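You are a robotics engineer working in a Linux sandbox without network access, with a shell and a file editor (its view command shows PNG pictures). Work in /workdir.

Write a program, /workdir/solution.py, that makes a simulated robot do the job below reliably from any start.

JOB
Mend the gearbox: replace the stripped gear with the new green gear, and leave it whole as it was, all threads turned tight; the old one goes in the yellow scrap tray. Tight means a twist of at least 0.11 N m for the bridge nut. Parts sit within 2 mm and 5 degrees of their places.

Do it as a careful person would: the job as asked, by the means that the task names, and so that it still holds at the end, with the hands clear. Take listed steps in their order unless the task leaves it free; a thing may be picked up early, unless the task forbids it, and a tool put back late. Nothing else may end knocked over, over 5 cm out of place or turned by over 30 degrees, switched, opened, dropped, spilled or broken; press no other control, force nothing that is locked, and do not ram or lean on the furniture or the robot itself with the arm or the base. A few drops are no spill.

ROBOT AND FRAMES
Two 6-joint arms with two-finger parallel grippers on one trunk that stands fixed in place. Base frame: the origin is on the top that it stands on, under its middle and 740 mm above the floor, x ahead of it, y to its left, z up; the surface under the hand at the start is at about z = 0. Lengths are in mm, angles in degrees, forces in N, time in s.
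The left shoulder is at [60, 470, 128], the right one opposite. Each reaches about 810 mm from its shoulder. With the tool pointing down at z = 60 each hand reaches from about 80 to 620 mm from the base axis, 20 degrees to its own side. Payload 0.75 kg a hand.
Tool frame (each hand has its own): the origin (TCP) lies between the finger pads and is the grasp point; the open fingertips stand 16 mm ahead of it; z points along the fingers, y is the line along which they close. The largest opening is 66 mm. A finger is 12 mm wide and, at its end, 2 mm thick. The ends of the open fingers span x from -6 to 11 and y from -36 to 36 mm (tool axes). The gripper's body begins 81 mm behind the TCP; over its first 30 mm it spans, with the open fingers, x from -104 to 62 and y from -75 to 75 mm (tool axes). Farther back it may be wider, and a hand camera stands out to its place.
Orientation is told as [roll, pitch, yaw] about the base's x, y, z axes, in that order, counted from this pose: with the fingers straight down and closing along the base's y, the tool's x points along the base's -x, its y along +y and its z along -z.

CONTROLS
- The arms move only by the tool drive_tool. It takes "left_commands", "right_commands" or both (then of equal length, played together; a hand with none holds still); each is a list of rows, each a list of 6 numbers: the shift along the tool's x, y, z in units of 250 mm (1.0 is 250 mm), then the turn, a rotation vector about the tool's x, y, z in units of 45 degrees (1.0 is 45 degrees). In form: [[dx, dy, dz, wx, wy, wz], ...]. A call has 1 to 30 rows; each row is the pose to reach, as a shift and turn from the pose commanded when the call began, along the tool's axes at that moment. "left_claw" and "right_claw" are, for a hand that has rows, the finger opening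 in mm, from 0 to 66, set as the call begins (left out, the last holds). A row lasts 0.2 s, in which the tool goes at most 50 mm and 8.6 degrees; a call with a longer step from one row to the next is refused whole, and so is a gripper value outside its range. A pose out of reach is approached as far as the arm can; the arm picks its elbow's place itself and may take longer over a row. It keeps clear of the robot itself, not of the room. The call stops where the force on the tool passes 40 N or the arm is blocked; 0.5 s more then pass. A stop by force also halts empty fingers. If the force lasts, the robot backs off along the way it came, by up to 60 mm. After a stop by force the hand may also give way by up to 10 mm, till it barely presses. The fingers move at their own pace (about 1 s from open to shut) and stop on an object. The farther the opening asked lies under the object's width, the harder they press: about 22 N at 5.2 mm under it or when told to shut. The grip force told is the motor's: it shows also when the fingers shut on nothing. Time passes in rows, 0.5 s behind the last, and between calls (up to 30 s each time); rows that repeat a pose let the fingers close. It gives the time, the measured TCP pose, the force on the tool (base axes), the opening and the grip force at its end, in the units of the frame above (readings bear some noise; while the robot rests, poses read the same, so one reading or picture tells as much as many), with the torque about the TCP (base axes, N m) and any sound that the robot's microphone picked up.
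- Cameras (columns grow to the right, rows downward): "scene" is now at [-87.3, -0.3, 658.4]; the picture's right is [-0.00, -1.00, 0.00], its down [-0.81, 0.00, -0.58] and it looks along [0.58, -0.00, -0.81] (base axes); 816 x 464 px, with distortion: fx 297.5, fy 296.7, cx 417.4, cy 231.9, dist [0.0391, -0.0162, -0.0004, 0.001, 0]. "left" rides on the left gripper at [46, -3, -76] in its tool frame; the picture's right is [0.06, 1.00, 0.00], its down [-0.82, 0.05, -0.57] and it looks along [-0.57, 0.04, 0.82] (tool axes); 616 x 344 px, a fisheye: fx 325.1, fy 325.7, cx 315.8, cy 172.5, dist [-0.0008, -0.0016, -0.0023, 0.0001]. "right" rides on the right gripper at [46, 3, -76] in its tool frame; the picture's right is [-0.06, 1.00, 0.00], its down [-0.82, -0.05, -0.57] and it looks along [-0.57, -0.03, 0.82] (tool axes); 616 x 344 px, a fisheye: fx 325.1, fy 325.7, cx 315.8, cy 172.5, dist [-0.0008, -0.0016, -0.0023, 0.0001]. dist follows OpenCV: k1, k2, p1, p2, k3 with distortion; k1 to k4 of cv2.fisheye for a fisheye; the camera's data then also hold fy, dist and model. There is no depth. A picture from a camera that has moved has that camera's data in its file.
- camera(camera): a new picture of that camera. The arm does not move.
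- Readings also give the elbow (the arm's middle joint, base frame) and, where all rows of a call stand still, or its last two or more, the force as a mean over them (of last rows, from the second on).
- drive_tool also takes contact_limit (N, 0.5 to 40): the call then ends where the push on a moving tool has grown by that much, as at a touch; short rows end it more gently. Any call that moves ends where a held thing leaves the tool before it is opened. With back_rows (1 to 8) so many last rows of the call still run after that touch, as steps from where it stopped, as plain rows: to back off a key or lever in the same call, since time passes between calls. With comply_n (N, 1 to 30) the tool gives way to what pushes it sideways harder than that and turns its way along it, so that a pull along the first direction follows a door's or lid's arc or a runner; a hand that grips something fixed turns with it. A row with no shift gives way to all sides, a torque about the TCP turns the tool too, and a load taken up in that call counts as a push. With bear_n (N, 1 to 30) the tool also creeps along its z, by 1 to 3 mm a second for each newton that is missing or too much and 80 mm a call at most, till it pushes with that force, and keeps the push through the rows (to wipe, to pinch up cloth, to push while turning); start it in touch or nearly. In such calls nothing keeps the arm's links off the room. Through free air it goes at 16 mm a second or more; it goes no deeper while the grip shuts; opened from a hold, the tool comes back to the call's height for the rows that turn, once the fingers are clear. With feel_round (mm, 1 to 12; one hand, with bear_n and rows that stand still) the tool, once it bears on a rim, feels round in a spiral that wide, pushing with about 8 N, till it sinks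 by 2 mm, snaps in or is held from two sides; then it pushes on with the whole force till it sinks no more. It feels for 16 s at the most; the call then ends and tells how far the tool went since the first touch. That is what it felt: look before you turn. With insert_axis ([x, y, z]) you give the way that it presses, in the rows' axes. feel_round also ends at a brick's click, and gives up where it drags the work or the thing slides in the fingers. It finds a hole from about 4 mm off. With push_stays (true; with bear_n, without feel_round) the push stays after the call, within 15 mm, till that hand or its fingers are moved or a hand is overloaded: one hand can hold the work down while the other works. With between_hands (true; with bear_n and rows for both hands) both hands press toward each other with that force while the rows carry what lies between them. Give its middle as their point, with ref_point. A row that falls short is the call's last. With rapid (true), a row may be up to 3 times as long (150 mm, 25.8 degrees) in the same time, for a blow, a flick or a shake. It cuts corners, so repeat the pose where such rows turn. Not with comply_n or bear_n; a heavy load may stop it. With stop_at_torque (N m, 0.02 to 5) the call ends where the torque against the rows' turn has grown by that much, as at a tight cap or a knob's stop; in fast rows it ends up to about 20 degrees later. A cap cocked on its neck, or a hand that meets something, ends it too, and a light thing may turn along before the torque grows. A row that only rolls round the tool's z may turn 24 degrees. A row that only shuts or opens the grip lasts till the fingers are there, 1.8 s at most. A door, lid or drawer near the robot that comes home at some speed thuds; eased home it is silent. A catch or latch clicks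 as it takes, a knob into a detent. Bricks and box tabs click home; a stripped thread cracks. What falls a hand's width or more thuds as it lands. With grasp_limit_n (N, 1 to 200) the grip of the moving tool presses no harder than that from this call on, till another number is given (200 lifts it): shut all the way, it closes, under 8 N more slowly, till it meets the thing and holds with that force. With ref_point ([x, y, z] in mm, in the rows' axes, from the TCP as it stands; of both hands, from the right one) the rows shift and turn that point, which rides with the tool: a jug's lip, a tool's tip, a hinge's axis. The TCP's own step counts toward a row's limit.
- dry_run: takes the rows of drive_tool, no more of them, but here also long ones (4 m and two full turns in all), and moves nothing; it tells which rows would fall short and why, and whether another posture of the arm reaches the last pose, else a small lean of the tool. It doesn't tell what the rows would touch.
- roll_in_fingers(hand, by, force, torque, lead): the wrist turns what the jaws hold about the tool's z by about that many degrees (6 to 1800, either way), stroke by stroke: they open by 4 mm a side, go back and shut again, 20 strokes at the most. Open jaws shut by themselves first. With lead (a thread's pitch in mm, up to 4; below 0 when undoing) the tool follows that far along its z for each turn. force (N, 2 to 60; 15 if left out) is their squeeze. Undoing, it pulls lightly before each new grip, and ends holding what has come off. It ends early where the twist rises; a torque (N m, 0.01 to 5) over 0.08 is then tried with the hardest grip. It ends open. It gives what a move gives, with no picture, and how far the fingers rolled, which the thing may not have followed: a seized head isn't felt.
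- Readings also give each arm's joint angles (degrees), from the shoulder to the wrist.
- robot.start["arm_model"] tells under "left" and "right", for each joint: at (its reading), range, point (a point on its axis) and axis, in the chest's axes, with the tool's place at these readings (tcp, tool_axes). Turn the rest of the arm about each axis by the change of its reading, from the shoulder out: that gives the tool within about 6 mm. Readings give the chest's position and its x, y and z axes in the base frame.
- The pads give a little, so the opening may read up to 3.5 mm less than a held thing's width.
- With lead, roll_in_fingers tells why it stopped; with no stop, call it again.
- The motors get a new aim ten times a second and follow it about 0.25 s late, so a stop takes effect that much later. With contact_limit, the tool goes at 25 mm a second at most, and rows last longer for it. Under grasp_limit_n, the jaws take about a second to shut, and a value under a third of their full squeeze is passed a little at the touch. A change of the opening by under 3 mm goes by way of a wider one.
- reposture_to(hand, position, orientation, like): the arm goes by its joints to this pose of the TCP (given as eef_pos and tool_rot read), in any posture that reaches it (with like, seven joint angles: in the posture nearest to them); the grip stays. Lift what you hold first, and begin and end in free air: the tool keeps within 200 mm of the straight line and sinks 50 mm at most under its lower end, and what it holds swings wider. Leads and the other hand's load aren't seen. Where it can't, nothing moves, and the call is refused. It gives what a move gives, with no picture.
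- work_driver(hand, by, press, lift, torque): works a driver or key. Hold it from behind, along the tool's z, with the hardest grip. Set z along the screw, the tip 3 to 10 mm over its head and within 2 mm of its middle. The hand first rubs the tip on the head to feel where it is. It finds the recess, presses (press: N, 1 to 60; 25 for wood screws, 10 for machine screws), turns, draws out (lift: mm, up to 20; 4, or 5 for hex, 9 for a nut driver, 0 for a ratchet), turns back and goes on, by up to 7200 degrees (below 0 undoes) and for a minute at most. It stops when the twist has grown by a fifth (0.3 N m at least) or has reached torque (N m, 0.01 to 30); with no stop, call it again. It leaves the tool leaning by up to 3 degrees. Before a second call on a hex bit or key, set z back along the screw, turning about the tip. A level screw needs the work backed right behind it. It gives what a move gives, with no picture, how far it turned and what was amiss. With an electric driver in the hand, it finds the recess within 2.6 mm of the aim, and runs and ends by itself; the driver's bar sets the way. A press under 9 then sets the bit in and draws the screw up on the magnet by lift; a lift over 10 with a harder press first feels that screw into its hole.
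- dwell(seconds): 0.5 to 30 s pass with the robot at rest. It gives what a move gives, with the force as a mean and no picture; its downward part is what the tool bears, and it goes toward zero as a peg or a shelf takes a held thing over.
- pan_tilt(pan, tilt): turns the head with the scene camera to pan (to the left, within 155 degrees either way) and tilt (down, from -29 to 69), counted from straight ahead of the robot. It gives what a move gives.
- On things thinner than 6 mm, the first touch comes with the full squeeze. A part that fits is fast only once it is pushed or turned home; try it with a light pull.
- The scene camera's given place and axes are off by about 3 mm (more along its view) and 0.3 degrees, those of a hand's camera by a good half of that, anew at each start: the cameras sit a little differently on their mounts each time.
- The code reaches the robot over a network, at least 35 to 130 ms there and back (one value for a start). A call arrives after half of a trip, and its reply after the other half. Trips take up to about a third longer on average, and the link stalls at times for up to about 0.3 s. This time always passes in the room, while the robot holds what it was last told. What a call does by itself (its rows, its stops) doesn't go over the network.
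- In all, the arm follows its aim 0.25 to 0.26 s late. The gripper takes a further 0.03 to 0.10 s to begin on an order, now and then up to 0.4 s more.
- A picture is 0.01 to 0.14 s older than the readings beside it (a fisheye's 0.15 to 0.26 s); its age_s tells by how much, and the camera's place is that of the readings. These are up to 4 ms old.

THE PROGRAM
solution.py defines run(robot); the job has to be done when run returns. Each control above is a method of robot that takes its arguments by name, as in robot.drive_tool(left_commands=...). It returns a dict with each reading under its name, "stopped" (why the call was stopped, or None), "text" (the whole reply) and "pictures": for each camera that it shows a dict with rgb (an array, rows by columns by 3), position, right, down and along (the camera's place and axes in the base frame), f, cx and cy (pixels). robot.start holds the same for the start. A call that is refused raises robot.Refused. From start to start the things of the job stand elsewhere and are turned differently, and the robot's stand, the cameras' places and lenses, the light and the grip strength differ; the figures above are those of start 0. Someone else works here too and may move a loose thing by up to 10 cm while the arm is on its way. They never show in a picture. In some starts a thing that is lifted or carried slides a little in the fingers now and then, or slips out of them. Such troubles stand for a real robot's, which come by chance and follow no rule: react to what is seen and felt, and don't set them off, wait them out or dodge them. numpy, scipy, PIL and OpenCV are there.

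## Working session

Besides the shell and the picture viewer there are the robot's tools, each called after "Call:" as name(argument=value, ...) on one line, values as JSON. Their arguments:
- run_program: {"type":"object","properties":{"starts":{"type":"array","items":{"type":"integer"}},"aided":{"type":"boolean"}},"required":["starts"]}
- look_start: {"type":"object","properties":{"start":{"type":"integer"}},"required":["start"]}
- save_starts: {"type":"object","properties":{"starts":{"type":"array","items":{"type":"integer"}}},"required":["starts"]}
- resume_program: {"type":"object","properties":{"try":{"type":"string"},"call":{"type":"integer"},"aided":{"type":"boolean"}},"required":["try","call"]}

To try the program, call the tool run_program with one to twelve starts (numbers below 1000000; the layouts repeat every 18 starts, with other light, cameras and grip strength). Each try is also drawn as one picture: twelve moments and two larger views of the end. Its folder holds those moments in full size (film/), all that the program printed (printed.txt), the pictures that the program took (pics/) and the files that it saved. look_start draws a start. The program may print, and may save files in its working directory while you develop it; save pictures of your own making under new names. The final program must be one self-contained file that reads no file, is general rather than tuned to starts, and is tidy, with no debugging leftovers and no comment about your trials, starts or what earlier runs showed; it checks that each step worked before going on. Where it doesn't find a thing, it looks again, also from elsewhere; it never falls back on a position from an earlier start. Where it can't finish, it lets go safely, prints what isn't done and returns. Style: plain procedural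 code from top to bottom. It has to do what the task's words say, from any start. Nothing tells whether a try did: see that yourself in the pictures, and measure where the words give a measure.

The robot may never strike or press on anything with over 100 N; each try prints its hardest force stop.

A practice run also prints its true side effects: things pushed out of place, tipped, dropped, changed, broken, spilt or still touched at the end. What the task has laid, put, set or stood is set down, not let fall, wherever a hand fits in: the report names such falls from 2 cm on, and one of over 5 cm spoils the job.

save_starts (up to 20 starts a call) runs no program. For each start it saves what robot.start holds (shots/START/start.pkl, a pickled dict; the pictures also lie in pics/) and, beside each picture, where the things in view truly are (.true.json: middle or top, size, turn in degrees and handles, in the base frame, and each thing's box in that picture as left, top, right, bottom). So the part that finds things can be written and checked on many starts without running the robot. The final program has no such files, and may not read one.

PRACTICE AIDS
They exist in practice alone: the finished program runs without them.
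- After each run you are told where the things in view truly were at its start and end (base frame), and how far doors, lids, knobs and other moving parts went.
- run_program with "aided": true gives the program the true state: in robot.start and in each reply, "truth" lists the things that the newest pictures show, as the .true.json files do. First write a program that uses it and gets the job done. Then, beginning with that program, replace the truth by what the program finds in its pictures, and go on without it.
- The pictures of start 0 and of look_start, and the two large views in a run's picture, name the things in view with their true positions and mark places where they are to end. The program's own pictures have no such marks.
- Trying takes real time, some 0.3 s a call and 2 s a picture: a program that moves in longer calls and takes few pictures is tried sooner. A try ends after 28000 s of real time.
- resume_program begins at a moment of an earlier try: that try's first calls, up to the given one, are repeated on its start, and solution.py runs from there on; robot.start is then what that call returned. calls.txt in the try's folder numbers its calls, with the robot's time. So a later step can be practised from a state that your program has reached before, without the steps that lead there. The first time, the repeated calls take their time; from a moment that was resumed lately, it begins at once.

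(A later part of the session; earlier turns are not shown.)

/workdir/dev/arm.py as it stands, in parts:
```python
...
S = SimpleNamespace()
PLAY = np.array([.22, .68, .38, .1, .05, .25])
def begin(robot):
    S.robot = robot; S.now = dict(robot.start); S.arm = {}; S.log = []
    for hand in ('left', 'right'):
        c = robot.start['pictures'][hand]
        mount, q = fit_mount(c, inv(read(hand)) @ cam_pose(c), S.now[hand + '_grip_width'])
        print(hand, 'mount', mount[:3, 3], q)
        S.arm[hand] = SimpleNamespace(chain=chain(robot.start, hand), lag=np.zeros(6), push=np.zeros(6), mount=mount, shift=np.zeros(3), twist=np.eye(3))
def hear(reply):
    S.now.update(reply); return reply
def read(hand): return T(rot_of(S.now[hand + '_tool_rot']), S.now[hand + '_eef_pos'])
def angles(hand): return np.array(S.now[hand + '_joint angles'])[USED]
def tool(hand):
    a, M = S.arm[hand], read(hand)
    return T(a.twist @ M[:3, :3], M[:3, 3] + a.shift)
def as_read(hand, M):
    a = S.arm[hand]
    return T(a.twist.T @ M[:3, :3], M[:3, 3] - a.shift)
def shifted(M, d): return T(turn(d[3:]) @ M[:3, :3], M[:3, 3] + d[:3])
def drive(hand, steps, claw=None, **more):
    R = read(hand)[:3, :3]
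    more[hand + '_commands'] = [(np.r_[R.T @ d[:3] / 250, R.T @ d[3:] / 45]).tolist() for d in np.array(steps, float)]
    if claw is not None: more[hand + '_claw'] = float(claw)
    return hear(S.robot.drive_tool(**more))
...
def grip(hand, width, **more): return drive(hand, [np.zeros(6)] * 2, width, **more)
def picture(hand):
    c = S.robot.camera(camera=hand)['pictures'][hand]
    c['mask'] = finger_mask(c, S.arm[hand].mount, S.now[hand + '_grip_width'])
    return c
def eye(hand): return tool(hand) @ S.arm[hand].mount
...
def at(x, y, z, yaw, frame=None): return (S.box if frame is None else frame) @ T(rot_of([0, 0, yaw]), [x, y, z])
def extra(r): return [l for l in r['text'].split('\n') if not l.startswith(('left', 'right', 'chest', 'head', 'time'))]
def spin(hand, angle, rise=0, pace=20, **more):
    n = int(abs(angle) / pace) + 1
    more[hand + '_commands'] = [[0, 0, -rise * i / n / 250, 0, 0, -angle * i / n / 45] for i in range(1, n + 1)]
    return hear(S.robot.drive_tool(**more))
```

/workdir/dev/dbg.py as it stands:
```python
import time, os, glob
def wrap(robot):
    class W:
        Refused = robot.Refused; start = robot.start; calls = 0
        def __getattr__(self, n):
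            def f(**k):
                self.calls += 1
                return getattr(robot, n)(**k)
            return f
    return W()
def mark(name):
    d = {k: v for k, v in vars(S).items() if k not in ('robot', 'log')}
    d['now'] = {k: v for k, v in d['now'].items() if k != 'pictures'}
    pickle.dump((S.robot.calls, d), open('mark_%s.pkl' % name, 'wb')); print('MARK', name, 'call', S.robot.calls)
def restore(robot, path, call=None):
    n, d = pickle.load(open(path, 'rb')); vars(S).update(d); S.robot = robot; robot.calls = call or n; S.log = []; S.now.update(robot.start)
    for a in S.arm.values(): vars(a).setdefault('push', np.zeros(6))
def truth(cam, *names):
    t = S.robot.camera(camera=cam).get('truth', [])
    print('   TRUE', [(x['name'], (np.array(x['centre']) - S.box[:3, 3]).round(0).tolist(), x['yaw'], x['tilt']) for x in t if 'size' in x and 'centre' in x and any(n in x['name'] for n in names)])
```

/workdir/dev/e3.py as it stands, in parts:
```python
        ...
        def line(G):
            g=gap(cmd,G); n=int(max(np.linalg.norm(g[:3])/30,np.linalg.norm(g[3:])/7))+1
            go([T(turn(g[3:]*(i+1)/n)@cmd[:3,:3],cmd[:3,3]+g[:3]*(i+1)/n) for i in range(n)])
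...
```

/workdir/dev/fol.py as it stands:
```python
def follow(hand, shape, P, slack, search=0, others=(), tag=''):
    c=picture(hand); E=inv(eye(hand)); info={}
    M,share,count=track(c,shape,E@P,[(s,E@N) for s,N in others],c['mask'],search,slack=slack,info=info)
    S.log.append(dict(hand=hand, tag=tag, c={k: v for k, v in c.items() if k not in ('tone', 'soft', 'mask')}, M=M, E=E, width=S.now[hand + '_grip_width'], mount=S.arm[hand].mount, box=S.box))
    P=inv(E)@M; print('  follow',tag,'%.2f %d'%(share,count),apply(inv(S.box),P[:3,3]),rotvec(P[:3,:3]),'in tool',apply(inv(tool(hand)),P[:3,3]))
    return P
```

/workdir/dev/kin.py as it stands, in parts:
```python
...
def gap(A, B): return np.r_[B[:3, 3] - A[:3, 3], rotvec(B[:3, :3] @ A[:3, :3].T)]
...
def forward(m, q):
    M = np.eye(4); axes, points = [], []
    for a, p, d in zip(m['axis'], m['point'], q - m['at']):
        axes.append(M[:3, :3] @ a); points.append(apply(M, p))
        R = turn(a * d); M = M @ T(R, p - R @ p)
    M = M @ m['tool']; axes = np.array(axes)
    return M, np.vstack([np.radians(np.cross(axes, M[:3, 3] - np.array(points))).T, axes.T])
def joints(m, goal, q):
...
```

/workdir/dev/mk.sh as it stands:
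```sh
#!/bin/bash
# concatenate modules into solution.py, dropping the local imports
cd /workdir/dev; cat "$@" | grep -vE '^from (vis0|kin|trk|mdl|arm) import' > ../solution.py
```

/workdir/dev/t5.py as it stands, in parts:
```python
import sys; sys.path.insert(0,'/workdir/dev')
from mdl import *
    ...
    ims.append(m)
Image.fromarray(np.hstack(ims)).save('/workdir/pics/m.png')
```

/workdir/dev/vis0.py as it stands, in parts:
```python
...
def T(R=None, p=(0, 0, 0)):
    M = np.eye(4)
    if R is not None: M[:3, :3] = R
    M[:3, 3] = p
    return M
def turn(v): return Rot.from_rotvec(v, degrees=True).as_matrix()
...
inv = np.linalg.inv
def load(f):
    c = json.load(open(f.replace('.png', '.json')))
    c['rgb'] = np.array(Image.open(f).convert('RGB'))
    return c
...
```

```bash
cd /workdir; python3 - <<'EOF'
s=open('dev/arm.py').read()
s=s.replace("lag=np.zeros(6), push=np.zeros(6), mount","aim=read(hand), sag=np.zeros(6), mount")
old=s[s.index('def drive('):s.index('def picture(')]
new='''def drive(hand, poses, claw=None, **more):
    a = S.arm[hand]
    more[hand + '_commands'] = [(gap(np.eye(4), inv(a.aim) @ M) / [250, 250, 250, 45, 45, 45]).tolist() for M in poses]
    if claw is not None: more[hand + '_claw'] = float(claw)
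    reply = hear(S.robot.drive_tool(**more))
    a.aim = shifted(read(hand), a.sag) if reply['stopped'] else poses[-1]
    return reply
def move(hand, goal, pace=30, hold=2, claw=None, touch=False, **more):
    a = S.arm[hand]; goal = as_read(hand, goal); g = gap(a.aim, shifted(goal, a.sag))
    n = min(27 - hold, int(max(np.linalg.norm(g[:3]) / pace, np.linalg.norm(g[3:]) / 6.5)) + 1)
    q = angles(hand); base = forward(a.chain, q)[0]; way = gap(read(hand), goal); lag = np.zeros(6); poses = []
    for t in np.r_[np.arange(1, n) / (n - .3), 1 - .15 / n, 1] if n > 2 else np.arange(1, n + 1) / n:
        q1 = joints(a.chain, shifted(base, way * t), q)[0]
        lag = np.clip(lag + (q1 - q) * PLAY / .06, -PLAY, PLAY); q = q1
        poses.append(shifted(shifted(a.aim, g * t), forward(a.chain, q)[1] @ lag))
    reply = drive(hand, poses + poses[-1:] * hold + [shifted(a.aim, g)], claw, **more)
    if not touch and not reply['stopped']: a.sag = gap(read(hand), a.aim)
    return reply
def settle(hand, goal, near=.5, tries=4, **more):
    for i in range(tries):
        g = gap(tool(hand), goal)
        if np.linalg.norm(g / [1, 1, 2, 1.2, 1.2, 1.2]) < near: break
        move(hand, goal, **more)
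    return gap(tool(hand), goal)
def grip(hand, width, **more): return drive(hand, [S.arm[hand].aim] * 2, width, **more)
'''
s=s.replace(old,new)
s=s[:s.index('def spin(')]+'''def spin(hand, angle, rise=0, pace=20, **more):
    a = S.arm[hand]; n = int(abs(angle) / pace) + 1; steps = np.arange(1, n + 1) / n
    more[hand + '_commands'] = [[0, 0, -rise * t / 250, 0, 0, -angle * t / 45] for t in steps]
    reply = hear(S.robot.drive_tool(**more))
    a.aim = shifted(read(hand), a.sag) if reply['stopped'] else a.aim @ T(turn([0, 0, -angle]), [0, 0, -rise])
    return reply
'''
open('dev/arm.py','w').write(s)
s=open('dev/dbg.py').read()
s=s.replace("    for a in S.arm.values(): vars(a).setdefault('push', np.zeros(6))\n","    for h, a in S.arm.items():\n        vars(a).setdefault('sag', np.zeros(6)); vars(a).setdefault('aim', read(h))\n")
open('dev/dbg.py','w').write(s)
EOF
cat > dev/e7.py <<'EOF'
def run(robot):
    begin(robot); S.box=T(None,[300,-40,0]); rng=np.random.default_rng(0); D=[]
    def log(h,tag,G):
        a=S.arm[h]; D.append(dict(h=h,tag=tag,aim=a.aim.copy(),read=read(h),q=angles(h),F=S.now[h+'_ft_force'],Mo=S.now[h+'_moment'],t=S.now['time_s'],G=G,chain=a.chain))
    for h,sg in (('right',-1),('left',1)):
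        p=np.array([0,sg*90,150.])
        for i in range(22):
            d=rng.normal(size=3); d/=np.linalg.norm(d); d*=[40,10,3,1,20,2][i%6]
            G=at(*(p+d),-sg*90) if i%6 in (0,4) or i==0 else shifted(G,np.r_[d,0,0,0])
            move(h,G); log(h,'move',G); e=gap(G,tool(h))
            hear(robot.dwell(seconds=3)); log(h,'dwell',G); e2=gap(G,tool(h))
            if i%2: hear(robot.dwell(seconds=6)); log(h,'dwell2',G)
            print(h,np.linalg.norm(d).round(),e.round(1),e2[:3].round(1),gap(G,tool(h))[:3].round(1),S.arm[h].sag.round(1))
        move(h,at(0,sg*250,230,0))
    pickle.dump(D,open('D.pkl','wb'))
EOF
dev/mk.sh vis0.py kin.py trk.py mdl.py arm.py dbg.py fol.py e7.py
```

```text
(no output)
```

Call:
run_program(starts=[1,2])

```text
start 1: the program ran to its end; ended at 381 s after 112 calls; force stops 0; side effects: none; picture: runs/018_start1/film.png
truly, at the start (base frame, mm): blue gear middle [350.0, -13.0, 62.0], turned -90.0 degrees; green gear middle [336.0, -252.0, 30.0], turned -56.0 degrees; white gear middle [350.0, -81.0, 77.0], turned -90.0 degrees; bearing bridge middle [350.0, -40.0, 88.0], turned -90.0 degrees; bridge nut middle [350.0, 50.0, 91.0], turned -90.0 degrees; bridge nut middle [350.0, -130.0, 91.0], turned -90.0 degrees; output pulley middle [350.0, -81.0, 99.0], turned -90.0 degrees; stripped gear middle [350.0, -47.0, 66.0], turned -90.0 degrees; yellow scrap tray top [435.0, 175.0, 22.0], turned -90.0 degrees; motor pinion middle [350.0, 22.0, 59.0], turned to 0.0 degrees (shut 0.0, open 360.0); gearbox frame middle [350.0, -40.0, 56.0], turned -90.0 degrees; yellow scrap tray middle [435.0, 175.0, 29.0], turned -90.0 degrees; cream project board middle [365.0, -40.0, 16.0], turned -90.0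 degrees; gearbox leaflet middle [635.0, -40.0, 133.0], turned -90.0 degrees
truly, at the end (base frame, mm): blue gear middle [350.0, -13.0, 62.0], turned -90.0 degrees; green gear middle [336.0, -252.0, 30.0], turned -56.0 degrees; white gear middle [350.0, -81.0, 77.0], turned -90.0 degrees; bearing bridge middle [350.0, -40.0, 88.0], turned -90.0 degrees; bridge nut middle [350.0, 50.0, 91.0], turned -90.0 degrees; bridge nut middle [350.0, -130.0, 91.0], turned -90.0 degrees; output pulley middle [350.0, -81.0, 99.0], turned -90.0 degrees; stripped gear middle [350.0, -47.0, 66.0], turned -90.0 degrees; yellow scrap tray top [435.0, 175.0, 22.0], turned -90.0 degrees; yellow scrap tray middle [435.0, 175.0, 29.0], turned -90.0 degrees; motor pinion middle [350.0, 22.0, 59.0], turned to 0.0 degrees (shut 0.0, open 360.0); gearbox frame middle [350.0, -40.0, 56.0], turned -90.0 degrees; cream project board middle [365.0, -40.0, 16.0], turned -90.0 degrees; gearbox leaflet middle [635.0, -40.0, 133.0], turned -90.0 degrees
truly, parts that move: motor pinion turns from 0 (shut) to 360 (open) degrees: 0 at the start, 0 to 0 on the way, 0 at the end
0.8  0.7] [-1.1  1.2 -1.7 -0.   0.2  0. ]
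right 1.0 [-0.2  0.7 -2.6 -0.2  0.3 -0.2] [-0.3  0.8 -2.5] [-0.3  0.9 -2.3] [-0.9  0.5  0.8  0.2 -0.1  0.2]
left 40.0 [-0.2  0.8 -4.8  0.7  0.4  0.1] [ 0.4 -0.1 -4.5] [ 0.4 -0.1 -4.5] [ 0.2 -0.8  4.8 -0.7 -0.4 -0.1]
left 10.0 [ 1.2 -2.3  1.3 -0.3 -0.3  0. ] [ 1.1 -2.2  1.3] [ 0.8 -2.   1.5] [-1.   1.5  3.6 -0.4 -0.1 -0.1]
left 3.0 [-1.6  1.  -0.5  0.2  0.  -0. ] [-1.4  1.  -0.1] [-1.4  1.  -0.1] [ 0.6  0.5  4.1 -0.6 -0.1 -0.1]
left 1.0 [ 0.5 -0.1  1.  -0.1 -0.1  0. ] [ 0.6 -0.3  1.3] [ 0.9 -0.6  1.6] [ 0.   0.5  3.  -0.5 -0.  -0.1]
left 20.0 [-0.6 -1.7  1.  -0.4 -0.3 -0.4] [-0.4 -1.3  1. ] [-0.4 -1.3  1. ] [ 0.6  2.2  2.  -0.1  0.3  0.3]
left 2.0 [-0.5  1.2 -1.6  0.1  0.4  0.1] [-0.5  1.5 -1.5] [-0.1  1.9 -1.2] [ 1.2  1.1  3.6 -0.2 -0.1  0.2]
left 40.0 [ 1.   1.7  0.8  0.3 -0.3 -0.1] [1.1 1.5 1.1] [1.1 1.5 1.1] [ 0.1 -0.6  2.8 -0.5  0.2  0.3]
left 10.0 [ 1.4 -0.   0.2 -0.   0.1  0.4] [ 1.4 -0.1  0.4] [ 1.4 -0.2  0.7] [-1.2 -0.6  2.6 -0.5  0.1 -0.1]
left 3.0 [-0.6  0.7 -0.3 -0.2 -0.  -0. ] [-0.5  0.5  0.1] [-0.5  0.5  0.1] [-0.6 -1.3  2.9 -0.3  0.1 -0.1]
left 1.0 [ 0.1 -0.1  0.3  0.1 -0.1 -0. ] [ 0.1 -0.3  0.6] [-0.  -0.4  1.2] [-0.7 -1.2  2.6 -0.4  0.2 -0.1]
left 20.0 [ 0.7 -0.4  1.5  0.   0.   0.1] [ 0.8 -0.7  1.9] [ 0.8 -0.7  1.9] [-1.4 -0.8  1.1 -0.4  0.2 -0.2]
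left 2.0 [ 0.2 -0.5 -2.5  0.1  0.5  0.1] [ 0.2 -0.7 -2.1] [-0.1 -0.9 -1.5] [-1.6 -0.3  3.6 -0.5 -0.3 -0.3]
left 40.0 [-4.1 -0.2  1.4  0.2 -0.3 -0.2] [-3.6 -0.4  2. ] [-3.6 -0.4  2. ] [ 2.5 -0.1  2.2 -0.7 -0.  -0.1]
left 10.0 [ 1.1  0.2  0.1 -0.3  0.  -0.3] [1.3 0.1 0.5] [1.8 0.  0.9] [ 1.4 -0.3  2.  -0.4 -0.   0.2]
left 3.0 [ 3.3  0.8 -2.   0.1 -0.1  0.2] [ 3.2  0.8 -1.8] [ 3.2  0.8 -1.8] [-1.9 -1.1  4.  -0.5  0.1 -0. ]
left 1.0 [ 0.3 -1.4  2.5 -0.4 -0.2  0.1] [ 0.2 -1.3  2.5] [-0.1 -1.1  2.4] [-2.2  0.3  1.6 -0.1  0.3 -0.1]
left 20.0 [-1.3  1.  -2.2  0.5  0.3  0. ] [-1.3  0.8 -1.8] [-1.3  0.8 -1.8] [-0.9 -0.8  3.8 -0.6 -0.  -0.1]
left 2.0 [ 0.5  0.   0.9 -0.1  0.1 -0. ] [ 0.5 -0.2  1.1] [0.2 0.1 1.6] [-1.3 -0.8  2.9 -0.5 -0.1 -0.1]
left 40.0 [-1.  -0.3  0.2 -0.3 -0.2  0. ] [-1.  -0.4  0.6] [-1.  -0.4  0.6] [-0.3 -0.5  2.7 -0.2  0.1 -0.1]
left 10.0 [-0.5  0.4  0.   0.1  0.1  0. ] [-0.2  0.1  0.2] [-0.1  0.1  0.4] [ 0.2 -0.9  2.7 -0.3 -0.  -0.1]
left 3.0 [ 1.2 -1.2  0.7  0.  -0.1 -0. ] [ 1.1 -1.2  0.8] [ 1.1 -1.2  0.8] [-1.   0.2  2.  -0.3  0.1 -0.1]
left 1.0 [ 0.1 -0.9 -0.2  0.  -0.1 -0. ] [-0.1 -0.8 -0.3] [-0.4 -0.5 -0.2] [-1.1  1.1  2.2 -0.3  0.2 -0.1]

start 2: the program ran to its end; ended at 385 s after 112 calls; force stops 0; side effects: none; picture: runs/018_start2/film.png
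truly, at the start (base frame, mm): blue gear middle [350.0, -13.0, 62.0], turned -90.0 degrees; green gear middle [374.0, -196.0, 30.0], turned -151.0 degrees; white gear middle [350.0, -81.0, 77.0], turned -90.0 degrees; bearing bridge middle [350.0, -40.0, 88.0], turned -90.0 degrees; bridge nut middle [350.0, 50.0, 91.0], turned -90.0 degrees; bridge nut middle [350.0, -130.0, 91.0], turned -90.0 degrees; output pulley middle [350.0, -81.0, 99.0], turned -90.0 degrees; stripped gear middle [350.0, -47.0, 66.0], turned -90.0 degrees; yellow scrap tray top [435.0, 175.0, 22.0], turned -90.0 degrees; motor pinion middle [350.0, 22.0, 59.0], turned to 0.0 degrees (shut 0.0, open 360.0); gearbox frame middle [350.0, -40.0, 56.0], turned -90.0 degrees; yellow scrap tray middle [435.0, 175.0, 29.0], turned -90.0 degrees; cream project board middle [365.0, -40.0, 16.0], turned -90.0 degrees; gearbox leaflet middle [641.0, -52.0, 133.0], turned -90.0 degrees
truly, at the end (base frame, mm): blue gear middle [350.0, -13.0, 62.0], turned -90.0 degrees; green gear middle [374.0, -196.0, 30.0], turned -151.0 degrees; white gear middle [350.0, -81.0, 77.0], turned -90.0 degrees; bearing bridge middle [350.0, -40.0, 88.0], turned -90.0 degrees; bridge nut middle [350.0, 50.0, 91.0], turned -90.0 degrees; bridge nut middle [350.0, -130.0, 91.0], turned -90.0 degrees; output pulley middle [350.0, -81.0, 99.0], turned -90.0 degrees; stripped gear middle [350.0, -47.0, 66.0], turned -90.0 degrees; yellow scrap tray top [435.0, 175.0, 22.0], turned -90.0 degrees; yellow scrap tray middle [435.0, 175.0, 29.0], turned -90.0 degrees; motor pinion middle [350.0, 22.0, 59.0], turned to 0.0 degrees (shut 0.0, open 360.0); gearbox frame middle [350.0, -40.0, 56.0], turned -90.0 degrees; cream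 project board middle [365.0, -40.0, 16.0], turned -90.0 degrees; gearbox leaflet middle [641.0, -52.0, 133.0], turned -90.0 degrees
truly, parts that move: motor pinion turns from 0 (shut) to 360 (open) degrees: 0 at the start, 0 to 0 on the way, 0 at the end
 0.1 -0.6  0.2] [-1.  -0.3 -0.6  0.1  0.2  0. ]
right 1.0 [ 1.3  0.  -1.2  0.1 -0.2 -0.2] [ 0.7 -0.5 -1.9] [ 0.2 -0.8 -2.2] [-2.3 -0.3  0.5  0.   0.4  0.2]
left 40.0 [ 0.4  0.3 -2.   0.3  0.   0.1] [ 0.1  0.7 -1.7] [ 0.1  0.7 -1.7] [-0.4 -0.3  2.  -0.3 -0.  -0.1]
left 10.0 [ 1.3 -1.6 -0.  -0.1  0.1  0.1] [ 1.3 -1.4  0.1] [ 1.2 -1.1  0.2] [-1.7  1.3  2.1 -0.2 -0.1 -0.2]
left 3.0 [ 0.4  0.7  0.4  0.2 -0.1 -0.1] [0.4 0.9 0.4] [0.4 0.9 0.4] [-2.1  0.6  1.7 -0.4  0.  -0.1]
left 1.0 [ 0.6  0.1 -0.3  0.   0.   0. ] [ 0.5  0.2 -0.2] [0.4 0.2 0. ] [-2.8  0.4  1.9 -0.4  0.  -0.1]
left 20.0 [-2.  -1.  -0.5 -0.1  0.  -0.2] [-2.  -0.8 -0.5] [-2.  -0.8 -0.5] [-0.8  1.4  2.4 -0.3  0.   0.1]
left 2.0 [-0.5  1.   0.2  0.2 -0.1  0.2] [-0.7  1.2  0.1] [-0.9  1.4  0.1] [-0.2  0.5  2.2 -0.5  0.1 -0.1]
left 40.0 [ 1.9  0.3  0.9 -0.3 -0.3 -0.1] [1.3 1.4 1.2] [1.3 1.4 1.2] [-2.2  0.2  1.3 -0.2  0.4 -0. ]
left 10.0 [-1.2  0.5 -3.   0.4  0.4 -0.2] [-1.2  0.5 -2.8] [-1.3  0.4 -2.5] [-0.9 -0.3  4.3 -0.6  0.   0.2]
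left 3.0 [ 0.2 -2.5  0.1 -0.2 -0.2  0.1] [-0.1 -2.1 -0.4] [-0.1 -2.1 -0.4] [-1.1  2.2  4.2 -0.4  0.2  0.1]
left 1.0 [-1.  -0.6  0.8 -0.2 -0.   0.1] [-1.5  1.1  0.9] [-1.3  1.1  1.4] [-0.1  2.8  3.4 -0.2  0.2 -0. ]
left 20.0 [ 2.   2.5 -1.1  0.4  0.3  0.1] [ 2.   2.2 -1. ] [ 2.   2.2 -1. ] [-2.1  0.3  4.5 -0.6 -0.1 -0.1]
left 2.0 [-1.1 -0.   1.2 -0.1 -0.2  0.1] [-1.1  0.1  1.3] [-1.1  0.3  1.6] [-1.   0.3  3.3 -0.5  0.1 -0.2]
left 40.0 [-0.4  1.3  3.9  0.   0.  -0.3] [-0.2  1.   4.2] [-0.2  1.   4.2] [-0.6 -1.  -0.6 -0.5  0.1  0.1]
left 10.0 [ 1.3 -0.1 -4.   0.2  0.  -0. ] [ 1.4 -0.3 -3.3] [ 1.7 -1.  -2.8] [-1.9 -0.9  3.3 -0.7  0.1  0.1]
left 3.0 [ 1.1 -1.2 -2.8 -0.1  0.2  0.2] [ 1.  -0.4 -2.5] [ 1.  -0.4 -2.5] [-3.   0.3  6.1 -0.6 -0.1 -0.1]
left 1.0 [-2.   0.3  0.8  0.3 -0.  -0.1] [-1.8  0.3  1.4] [-1.7  0.   2.5] [-1.  -0.   5.4 -0.9 -0.1 -0. ]
left 20.0 [ 1.7 -0.2  1.4 -0.3 -0.1  0.1] [1.6 0.1 1.4] [1.6 0.1 1.4] [-2.7  0.1  4.  -0.6  0.  -0.1]
left 2.0 [-0.2  0.2 -0.7  0.   0.   0. ] [-0.4  0.3 -0.4] [-0.6  0.2  0.2] [-2.4 -0.1  4.7 -0.6  0.  -0.1]
left 40.0 [ 1.2 -0.4 -1.5  0.   0.   0.2] [ 0.9 -0.3 -1.4] [ 0.9 -0.3 -1.4] [-3.6  0.3  6.2 -0.6 -0.  -0.3]
left 10.0 [-0.9 -0.1  3.9 -0.4  0.  -0.2] [-1.  -0.1  3.8] [-1.3  0.   3.8] [-2.7  0.4  2.3 -0.2 -0.  -0.1]
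left 3.0 [-1.   0.8 -1.7  0.3 -0.1 -0.2] [-1.   0.5 -1.7] [-1.   0.5 -1.7] [-1.7 -0.5  4.  -0.5  0.1  0.1]
left 1.0 [-1.9  1.2 -0.7  0.2  0.3  0.1] [-1.8  0.8 -0.3] [-1.4  0.5  0.5] [ 0.2 -1.7  4.7 -0.7 -0.2 -0. ]
```

```bash
cd /workdir; cat > dev/t6.py <<'EOF'
import sys; sys.path.insert(0,'/workdir/dev')
from kin import *
import pickle
import matplotlib; matplotlib.use('Agg'); import matplotlib.pyplot as plt
fig,ax=plt.subplots(4,6,figsize=(18,10)); r=0
for st in (1,2):
  D=pickle.load(open('/workdir/runs/018_start%d/D.pkl'%st,'rb'))
  for h in ('right','left'):
    E=[d for d in D if d['h']==h]; X=[];Y=[];Q=[]
    for d in E:
        M,J=forward(d['chain'],d['q'])
        dq=np.linalg.solve(J,gap(d['read'],d['aim']))
        Jr=J.copy(); Jr[:3]*=180/np.pi/1000
        tau=-Jr.T@np.r_[d['F'],d['Mo']]
        X.append(tau);Y.append(dq);Q.append(d['q'])
    X,Y,Q=map(np.array,(X,Y,Q)); col=[{'move':'r','dwell':'g','dwell2':'b'}[d['tag']] for d in E]
    for j in range(6):
        ax[r,j].scatter(X[:,j],Y[:,j],c=col,s=12); k=np.polyfit(X[:,j],Y[:,j],1); ax[r,j].set_title('%s%d j%d k=%.2f o=%.2f sd=%.2f'%(h[0],st,j,k[0],k[1],np.std(Y[:,j]-np.polyval(k,X[:,j]))))
    r+=1
plt.tight_layout(); plt.savefig('/workdir/pics/m.png',dpi=85)
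EOF
python3 dev/t6.py
```

```text
Traceback (most recent call last):
  File "/workdir/dev/t6.py", line 4, in <module>
    import matplotlib; matplotlib.use('Agg'); import matplotlib.pyplot as plt
    ^^^^^^^^^^^^^^^^^
ModuleNotFoundError: No module named 'matplotlib'
```

View /workdir/pics/m.png

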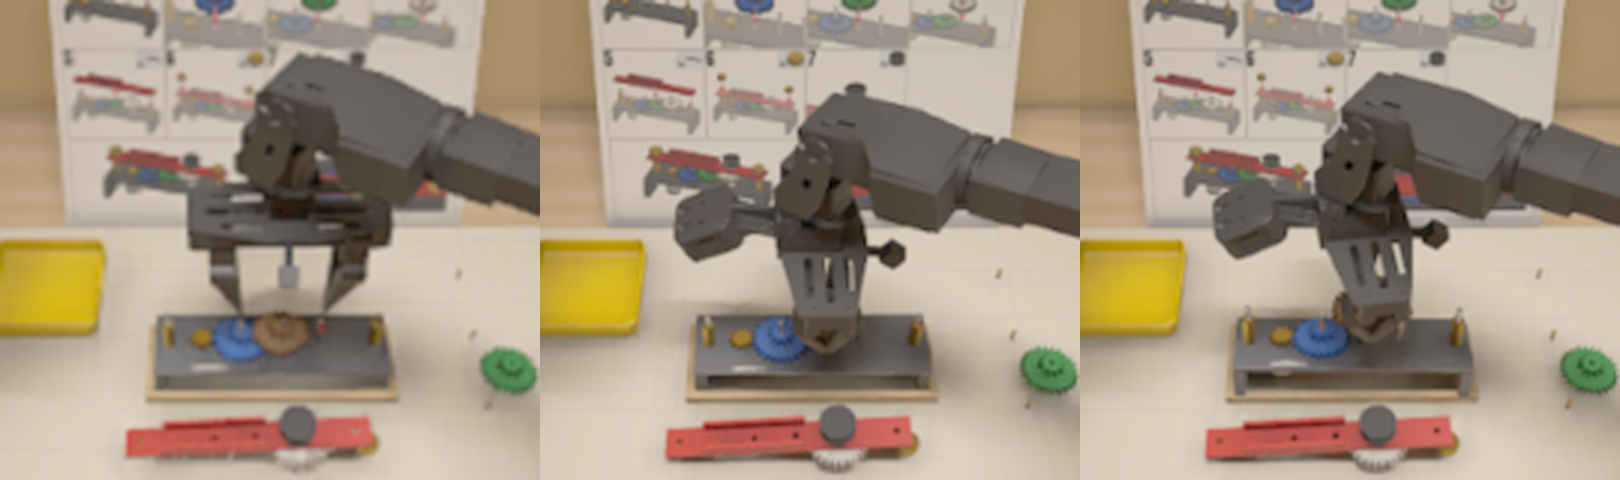

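```bash
cd /workdir; cat > dev/plt.py <<'EOF'
import numpy as np, cv2
from PIL import Image
def panel(series,title='',w=270,h=200,line=False):
    m=np.full((h,w,3),255,np.uint8); X=np.concatenate([s[0] for s in series]); Y=np.concatenate([s[1] for s in series])
    x0,x1,y0,y1=X.min(),X.max()+1e-9,Y.min(),Y.max()+1e-9
    f=lambda x,y:(int(8+(x-x0)/(x1-x0)*(w-16)),int(h-14-(y-y0)/(y1-y0)*(h-34)))
    cv2.line(m,f(x0,0),f(x1,0),(200,200,200)); cv2.line(m,f(0,y0),f(0,y1),(200,200,200))
    for (xs,ys),c in zip(series,[(220,0,0),(0,160,0),(0,0,220),(0,0,0),(200,120,0),(160,0,160)]*4):
        P=[f(x,y) for x,y in zip(xs,ys)]
        for p in P: cv2.circle(m,p,1 if line else 2,c,-1)
        if line: cv2.polylines(m,[np.array(P)],False,c)
    cv2.putText(m,title,(2,11),0,.38,(0,0,0)); cv2.putText(m,'x %.2f..%.2f y %.2f..%.2f'%(x0,x1,y0,y1),(2,h-3),0,.35,(0,0,0)); m[-1]=m[:,-1]=0
    return m
def grid(ps,cols,out='/workdir/pics/m.png'):
    ps=list(ps)
    while len(ps)%cols: ps.append(0*ps[0])
    Image.fromarray(np.vstack([np.hstack(ps[i:i+cols]) for i in range(0,len(ps),cols)])).save(out)
EOF
cat > dev/t6.py <<'EOF'
import sys; sys.path.insert(0,'/workdir/dev')
from kin import *
from plt import *
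import pickle
ps=[]
for st in (1,2):
  D=pickle.load(open('/workdir/runs/018_start%d/D.pkl'%st,'rb'))
  for h in ('right','left'):
    E=[d for d in D if d['h']==h]; X=[];Y=[];Q=[]
    for d in E:
        M,J=forward(d['chain'],d['q'])
        dq=np.linalg.solve(J,gap(d['read'],d['aim']))
        Jr=J.copy(); Jr[:3]*=180/np.pi/1000
        tau=-Jr.T@np.r_[d['F'],d['Mo']]
        X.append(tau);Y.append(dq);Q.append(d['q'])
    X,Y,Q=map(np.array,(X,Y,Q)); tag=np.array([d['tag'] for d in E])
    for j in range(6):
        k=np.polyfit(X[:,j],Y[:,j],1)
        ps.append(panel([(X[tag==t,j],Y[tag==t,j]) for t in ('move','dwell','dwell2')],'%s%d j%d k=%.2f o=%.2f sd=%.2f'%(h[0],st,j,k[0],k[1],np.std(Y[:,j]-np.polyval(k,X[:,j])))))
grid(ps,6)
EOF
python3 dev/t6.py
```

```text
(no output)
```

View /workdir/pics/m.png

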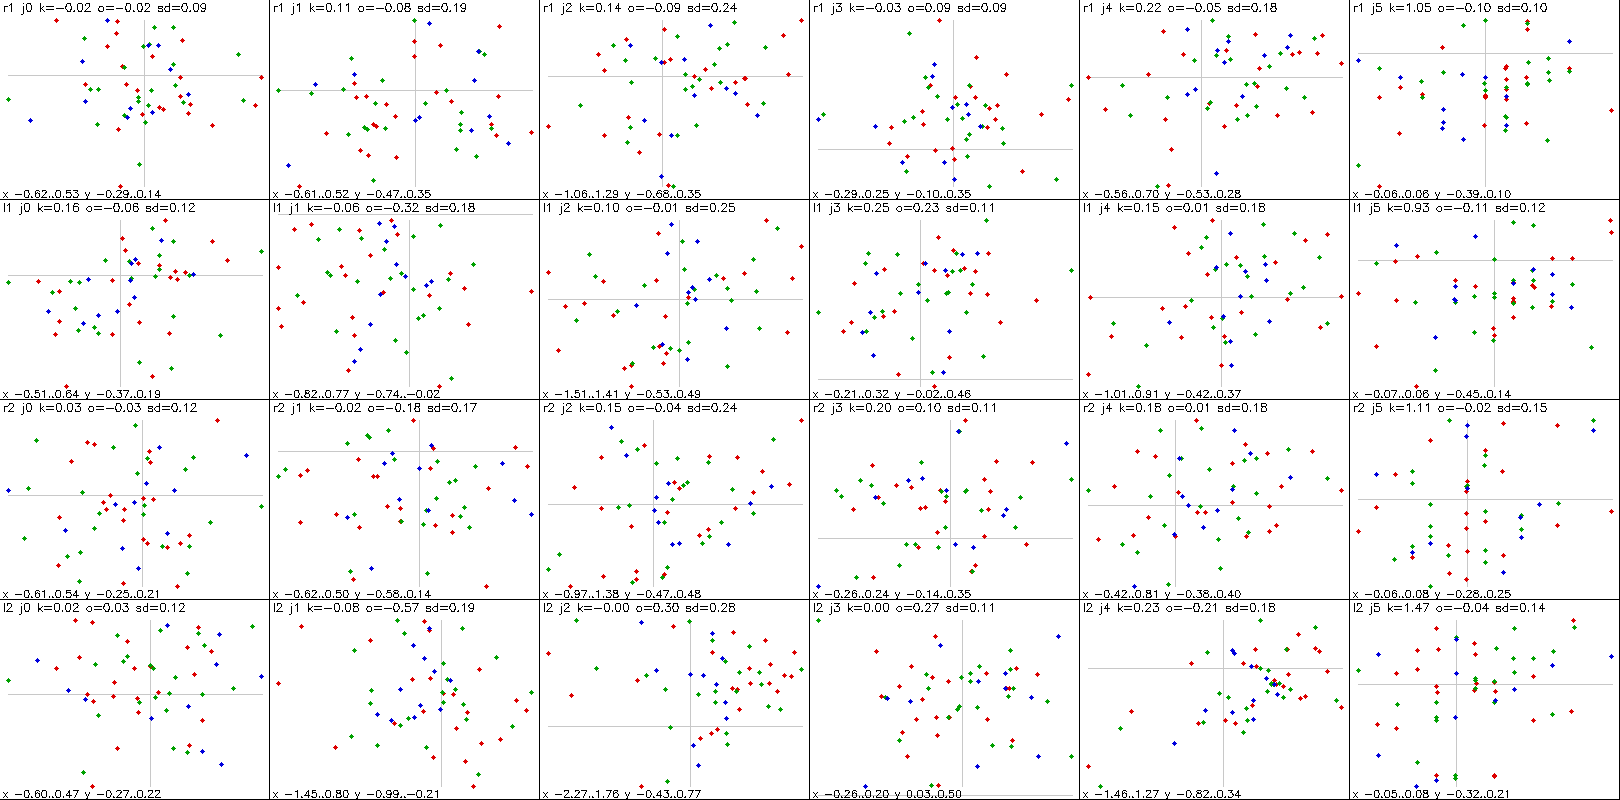

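```bash
cd /workdir; cat > dev/t6.py <<'EOF'
import sys; sys.path.insert(0,'/workdir/dev')
from kin import *
from plt import *
import pickle
ps=[]
for st in (1,2):
  D=pickle.load(open('/workdir/runs/018_start%d/D.pkl'%st,'rb'))
  for h in ('right','left'):
    E=[d for d in D if d['h']==h]; X=[];Y=[];Z=[];prev=None
    for d in E:
        M,J=forward(d['chain'],d['q'])
        dq=np.linalg.solve(J,gap(d['read'],d['aim']))
        if d['tag']=='move' and prev is not None:
            want=np.linalg.solve(J,gap(prev['read'],d['G'])); X.append(np.sign(want)*np.minimum(np.sqrt(abs(want)),1.5)); Y.append(dq)
            if st==1 and h=='left': print(want.round(2),dq.round(2),(d['q']-prev['q']).round(1))
        prev=d
    X,Y=map(np.array,(X,Y))
    for j in range(6): ps.append(panel([(X[:,j],Y[:,j])],'%s%d j%d'%(h[0],st,j)))
grid(ps,6)
EOF
python3 dev/t6.py
```

```text
[ 0.94 -1.75  1.33  0.1  -0.11  0.84] [-0.05 -0.74  0.49  0.14 -0.14 -0.16] [ 1.1 -1.6  0.8  0.  -0.2  0.9]
[-0.17  0.17 -0.46  0.09  0.71 -0.08] [-0.19 -0.48 -0.02  0.24 -0.05 -0.31] [-0.1  0.  -0.1  0.   0.7 -0.1]
[-0.02  0.21 -0.46  0.11  0.08 -0.02] [-0.16 -0.44  0.12  0.27 -0.09 -0.27] [ 0.   0.2 -0.7  0.   0.2  0. ]
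[ 2.36 -1.12  5.12  0.05 -3.72  2.37] [-0.34 -0.33  0.13  0.31  0.27 -0.08] [ 2.5 -1.5  5.5  0.  -4.2  2.2]
[-0.01  0.23  0.15  0.05  0.11  0.29] [-0.2  -0.32 -0.2   0.01  0.3  -0.  ] [-0.2  0.3  0.5  0.3  0.1  0.2]
[ 4.07 -2.75  1.08 -0.26  1.34  3.98] [-0.16 -0.17 -0.28  0.41  0.11  0.1 ] [ 3.9 -3.1  1.6 -0.6  1.3  3.7]
[-0.38  1.27 -3.17  0.36  1.87 -0.3 ] [ 0.03 -0.34  0.01  0.32 -0.07 -0.09] [-0.6  1.4 -3.4  0.5  2.  -0.1]
[ 0.05 -0.67  1.31 -0.05 -0.55 -0.35] [ 0.05 -0.02 -0.53  0.22  0.33 -0.07] [ 0.  -0.9  1.8  0.  -0.9 -0.4]
[ 0.07  0.17 -0.4  -0.09  0.4   0.07] [-0.01 -0.07 -0.4   0.36  0.21 -0.14] [ 0.1  0.2 -0.6 -0.2  0.6  0.2]
[-1.8   9.   -6.8   0.09 -2.16 -1.8 ] [ 0.04 -0.23  0.16  0.37 -0.18 -0.21] [-1.9  8.6 -5.9  0.  -2.8 -1.9]
[ 0.13 -0.45  0.9   0.09 -0.4   0.02] [ 0.19 -0.67  0.41 -0.02 -0.32 -0.12] [ 0.  -0.1  0.8  0.4 -0.4  0. ]
[  1.82   5.64 -17.93  -0.36  12.11   1.71] [-0.37 -0.22 -0.04  0.32 -0.36 -0.45] [  2.4   3.5 -14.5  -0.7  10.9   2.2]
[ 0.53  0.56 -1.31  0.31  0.79  0.77] [-0.2  -0.04 -0.31  0.18 -0.    0.01] [ 0.3  0.4 -1.1  0.5  0.5  0.2]
[ 0.51 -0.39  0.98 -0.18 -0.24  0.8 ] [ 0.13 -0.26 -0.33  0.31  0.19  0.14] [ 0.2 -0.2  1.1 -0.4 -0.4  0.7]
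[ 0.28 -0.03 -0.46  0.13  0.44  0.1 ] [ 0.08 -0.25  0.13  0.31  0.17  0.01] [ 0.4  0.  -0.9  0.2  0.4  0.3]
[-3.93 -2.69  7.35 -0.02 -4.3  -4.03] [ 0.01 -0.38 -0.1   0.3  -0.04 -0.1 ] [-3.8 -3.4  8.9  0.  -4.6 -4. ]
[-0.21 -0.18 -0.32 -0.06  0.01 -0.21] [ 0.11 -0.4   0.11  0.16 -0.19  0.01] [-0.3 -0.1 -0.5  0.1  0.1 -0.2]
[-4.31 -3.9   9.34 -0.03 -5.36 -4.31] [-0.02 -0.09 -0.39  0.19  0.37 -0.14] [-4.  -5.  11.3 -0.1 -6.5 -3.9]
[ 0.82 -0.43  1.69  0.   -0.91  0.82] [-0.02 -0.07 -0.42  0.16  0.23 -0.15] [ 0.8 -0.4  1.7  0.  -0.7  0.7]
[ 0.25 -0.33  0.82 -0.   -0.48  0.25] [-0.01 -0.35  0.16  0.25 -0.01 -0.15] [ 0.2  0.   0.2 -0.1 -0.3  0.2]
[ 0.14 -0.17  0.38  0.03 -0.08  0.14] [-0.1  -0.47  0.32  0.33  0.01 -0.25] [ 0.2 -0.1  0.3  0.  -0.1  0.2]
```

View /workdir/pics/m.png

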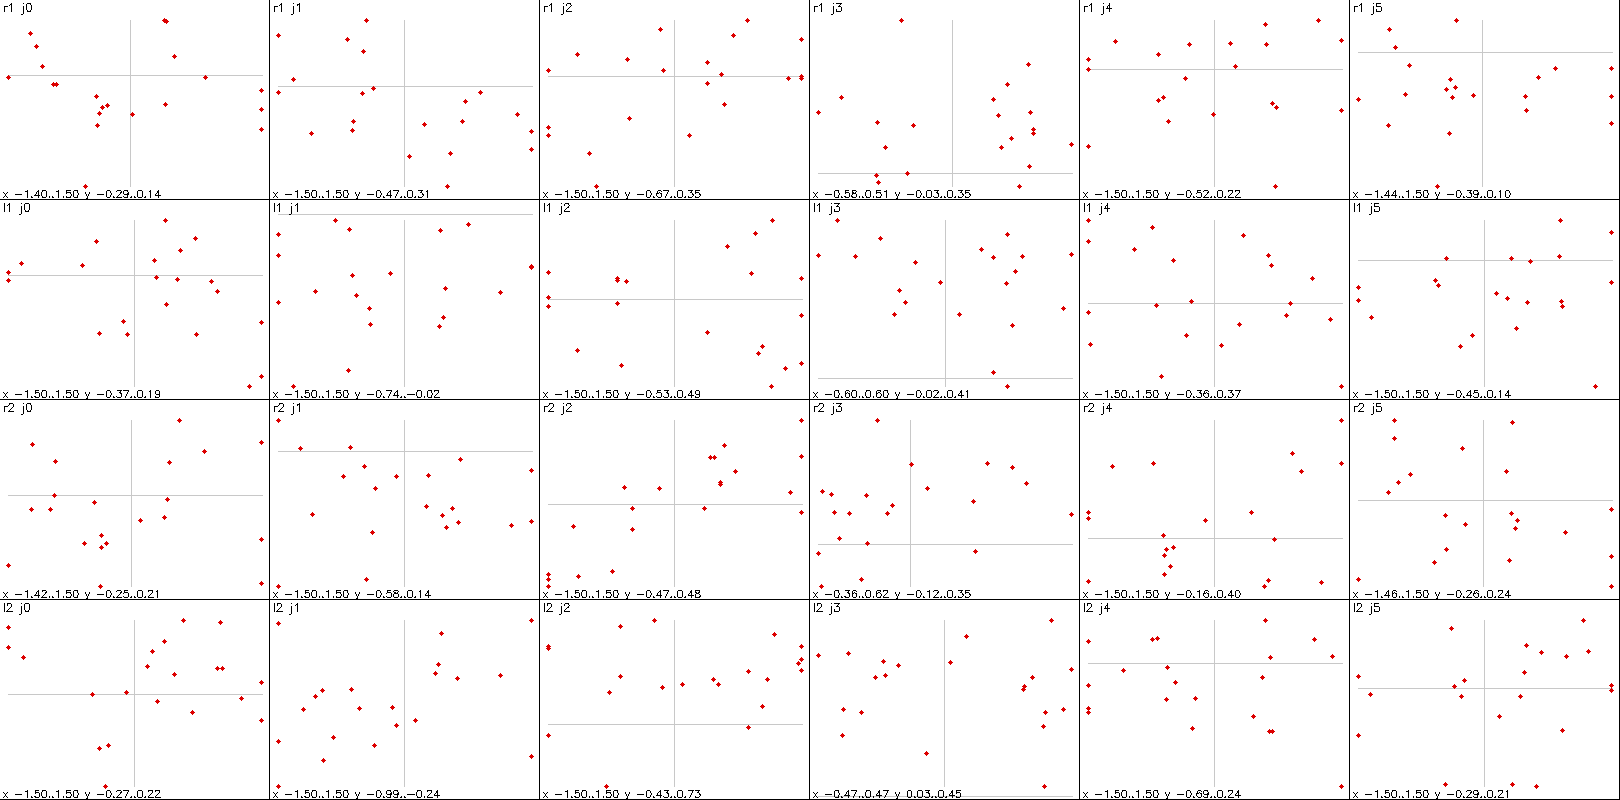

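```bash
cd /workdir; cat > dev/e7.py <<'EOF'
def run(robot):
    begin(robot); S.box=T(None,[300,-40,0]); D=[]
    for h,sg in (('right',-1),('left',1)):
        a=S.arm[h]; move(h,at(0,sg*90,170,-sg*90)); hear(robot.dwell(seconds=5))
        q0=angles(h); M0,J=forward(a.chain,q0); A0=a.aim.copy(); R0=read(h)
        def go(us,tag):
            drive(h,[shifted(A0,J@(np.ones(6)*u)) for u in us])
            Jr=J.copy(); Jr[:3]*=180/np.pi/1000
            D.append(dict(h=h,tag=tag,u=us[-1],q=np.linalg.solve(J,gap(R0,read(h))),tau=-Jr.T@np.r_[S.now[h+'_ft_force'],S.now[h+'_moment']],t=S.now['time_s']))
        for u in np.r_[np.arange(0,1.5,.15),np.arange(1.5,-1.5,-.15),np.arange(-1.5,1.5,.15),np.arange(1.5,-.01,-.15)]: go([u],'stair')
        for u in (1.5,0,-1.5,0):
            for i in range(6): go([u],'step')
        for s in (1,-1,1,-1):
            go([1.5*s]*4,'dith'); go(list(-s*np.repeat([.9,-.7,.5,-.3,.15,0],2)),'dith'); go([0]*10,'dith')
        move(h,at(0,sg*250,230,0))
    pickle.dump(D,open('D.pkl','wb'))
EOF
dev/mk.sh vis0.py kin.py trk.py mdl.py arm.py dbg.py fol.py e7.py
cat > dev/t6.py <<'EOF'
import sys; sys.path.insert(0,'/workdir/dev')
from kin import *
from plt import *
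import pickle
ps=[]
D=pickle.load(open('/workdir/runs/019_start2/D.pkl','rb'))
for h in ('right','left'):
    E=[d for d in D if d['h']==h]; tag=np.array([d['tag'] for d in E]); U=np.array([d['u'] for d in E]); Q=np.array([d['q'] for d in E]); t=np.array([d['t'] for d in E]); tau=np.array([d['tau'] for d in E])
    s=tag=='stair'
    for j in range(6): ps.append(panel([(U[s],U[s]-Q[s,j])],'%s j%d lag vs u'%(h[0],j),line=True,h=170))
    for j in range(6): ps.append(panel([(U[s]-Q[s,j],tau[s,j])],'%s j%d tau vs lag'%(h[0],j),line=True,h=170))
    for j in range(6): ps.append(panel([(t[~s]-t[~s][0],U[~s]-Q[~s,j])],'%s j%d'%(h[0],j),line=True,h=170))
grid(ps,6)
EOF
```

```text
(no output)
```

Call:
run_program(starts=[2])

```text
start 2: the program ran to its end; ended at 227 s after 200 calls; force stops 0; side effects: none; picture: runs/019_start2/film.png
truly, at the start (base frame, mm): blue gear middle [350.0, -13.0, 62.0], turned -90.0 degrees; green gear middle [374.0, -196.0, 30.0], turned -151.0 degrees; white gear middle [350.0, -81.0, 77.0], turned -90.0 degrees; bearing bridge middle [350.0, -40.0, 88.0], turned -90.0 degrees; bridge nut middle [350.0, 50.0, 91.0], turned -90.0 degrees; bridge nut middle [350.0, -130.0, 91.0], turned -90.0 degrees; output pulley middle [350.0, -81.0, 99.0], turned -90.0 degrees; stripped gear middle [350.0, -47.0, 66.0], turned -90.0 degrees; yellow scrap tray top [435.0, 175.0, 22.0], turned -90.0 degrees; motor pinion middle [350.0, 22.0, 59.0], turned to 0.0 degrees (shut 0.0, open 360.0); gearbox frame middle [350.0, -40.0, 56.0], turned -90.0 degrees; yellow scrap tray middle [435.0, 175.0, 29.0], turned -90.0 degrees; cream project board middle [365.0, -40.0, 16.0], turned -90.0 degrees; gearbox leaflet middle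 [641.0, -52.0, 133.0], turned -90.0 degrees
truly, at the end (base frame, mm): blue gear middle [350.0, -13.0, 62.0], turned -90.0 degrees; green gear middle [374.0, -196.0, 30.0], turned -151.0 degrees; white gear middle [350.0, -81.0, 77.0], turned -90.0 degrees; bearing bridge middle [350.0, -40.0, 88.0], turned -90.0 degrees; bridge nut middle [350.0, 50.0, 91.0], turned -90.0 degrees; bridge nut middle [350.0, -130.0, 91.0], turned -90.0 degrees; output pulley middle [350.0, -81.0, 99.0], turned -90.0 degrees; stripped gear middle [350.0, -47.0, 66.0], turned -90.0 degrees; yellow scrap tray top [435.0, 175.0, 22.0], turned -90.0 degrees; yellow scrap tray middle [435.0, 175.0, 29.0], turned -90.0 degrees; motor pinion middle [350.0, 22.0, 59.0], turned to 0.0 degrees (shut 0.0, open 360.0); gearbox frame middle [350.0, -40.0, 56.0], turned -90.0 degrees; cream project board middle [365.0, -40.0, 16.0], turned -90.0 degrees; gearbox leaflet middle [641.0, -52.0, 133.0], turned -90.0 degrees
truly, parts that move: motor pinion turns from 0 (shut) to 360 (open) degrees: 0 at the start, 0 to 0 on the way, 0 at the end
left mount [ 44.64  -1.89 -74.23] 1.0
right mount [ 47.23   3.37 -77.17] 1.0
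```

```bash
cd /workdir; python3 dev/t6.py
```

```text
(no output)
```

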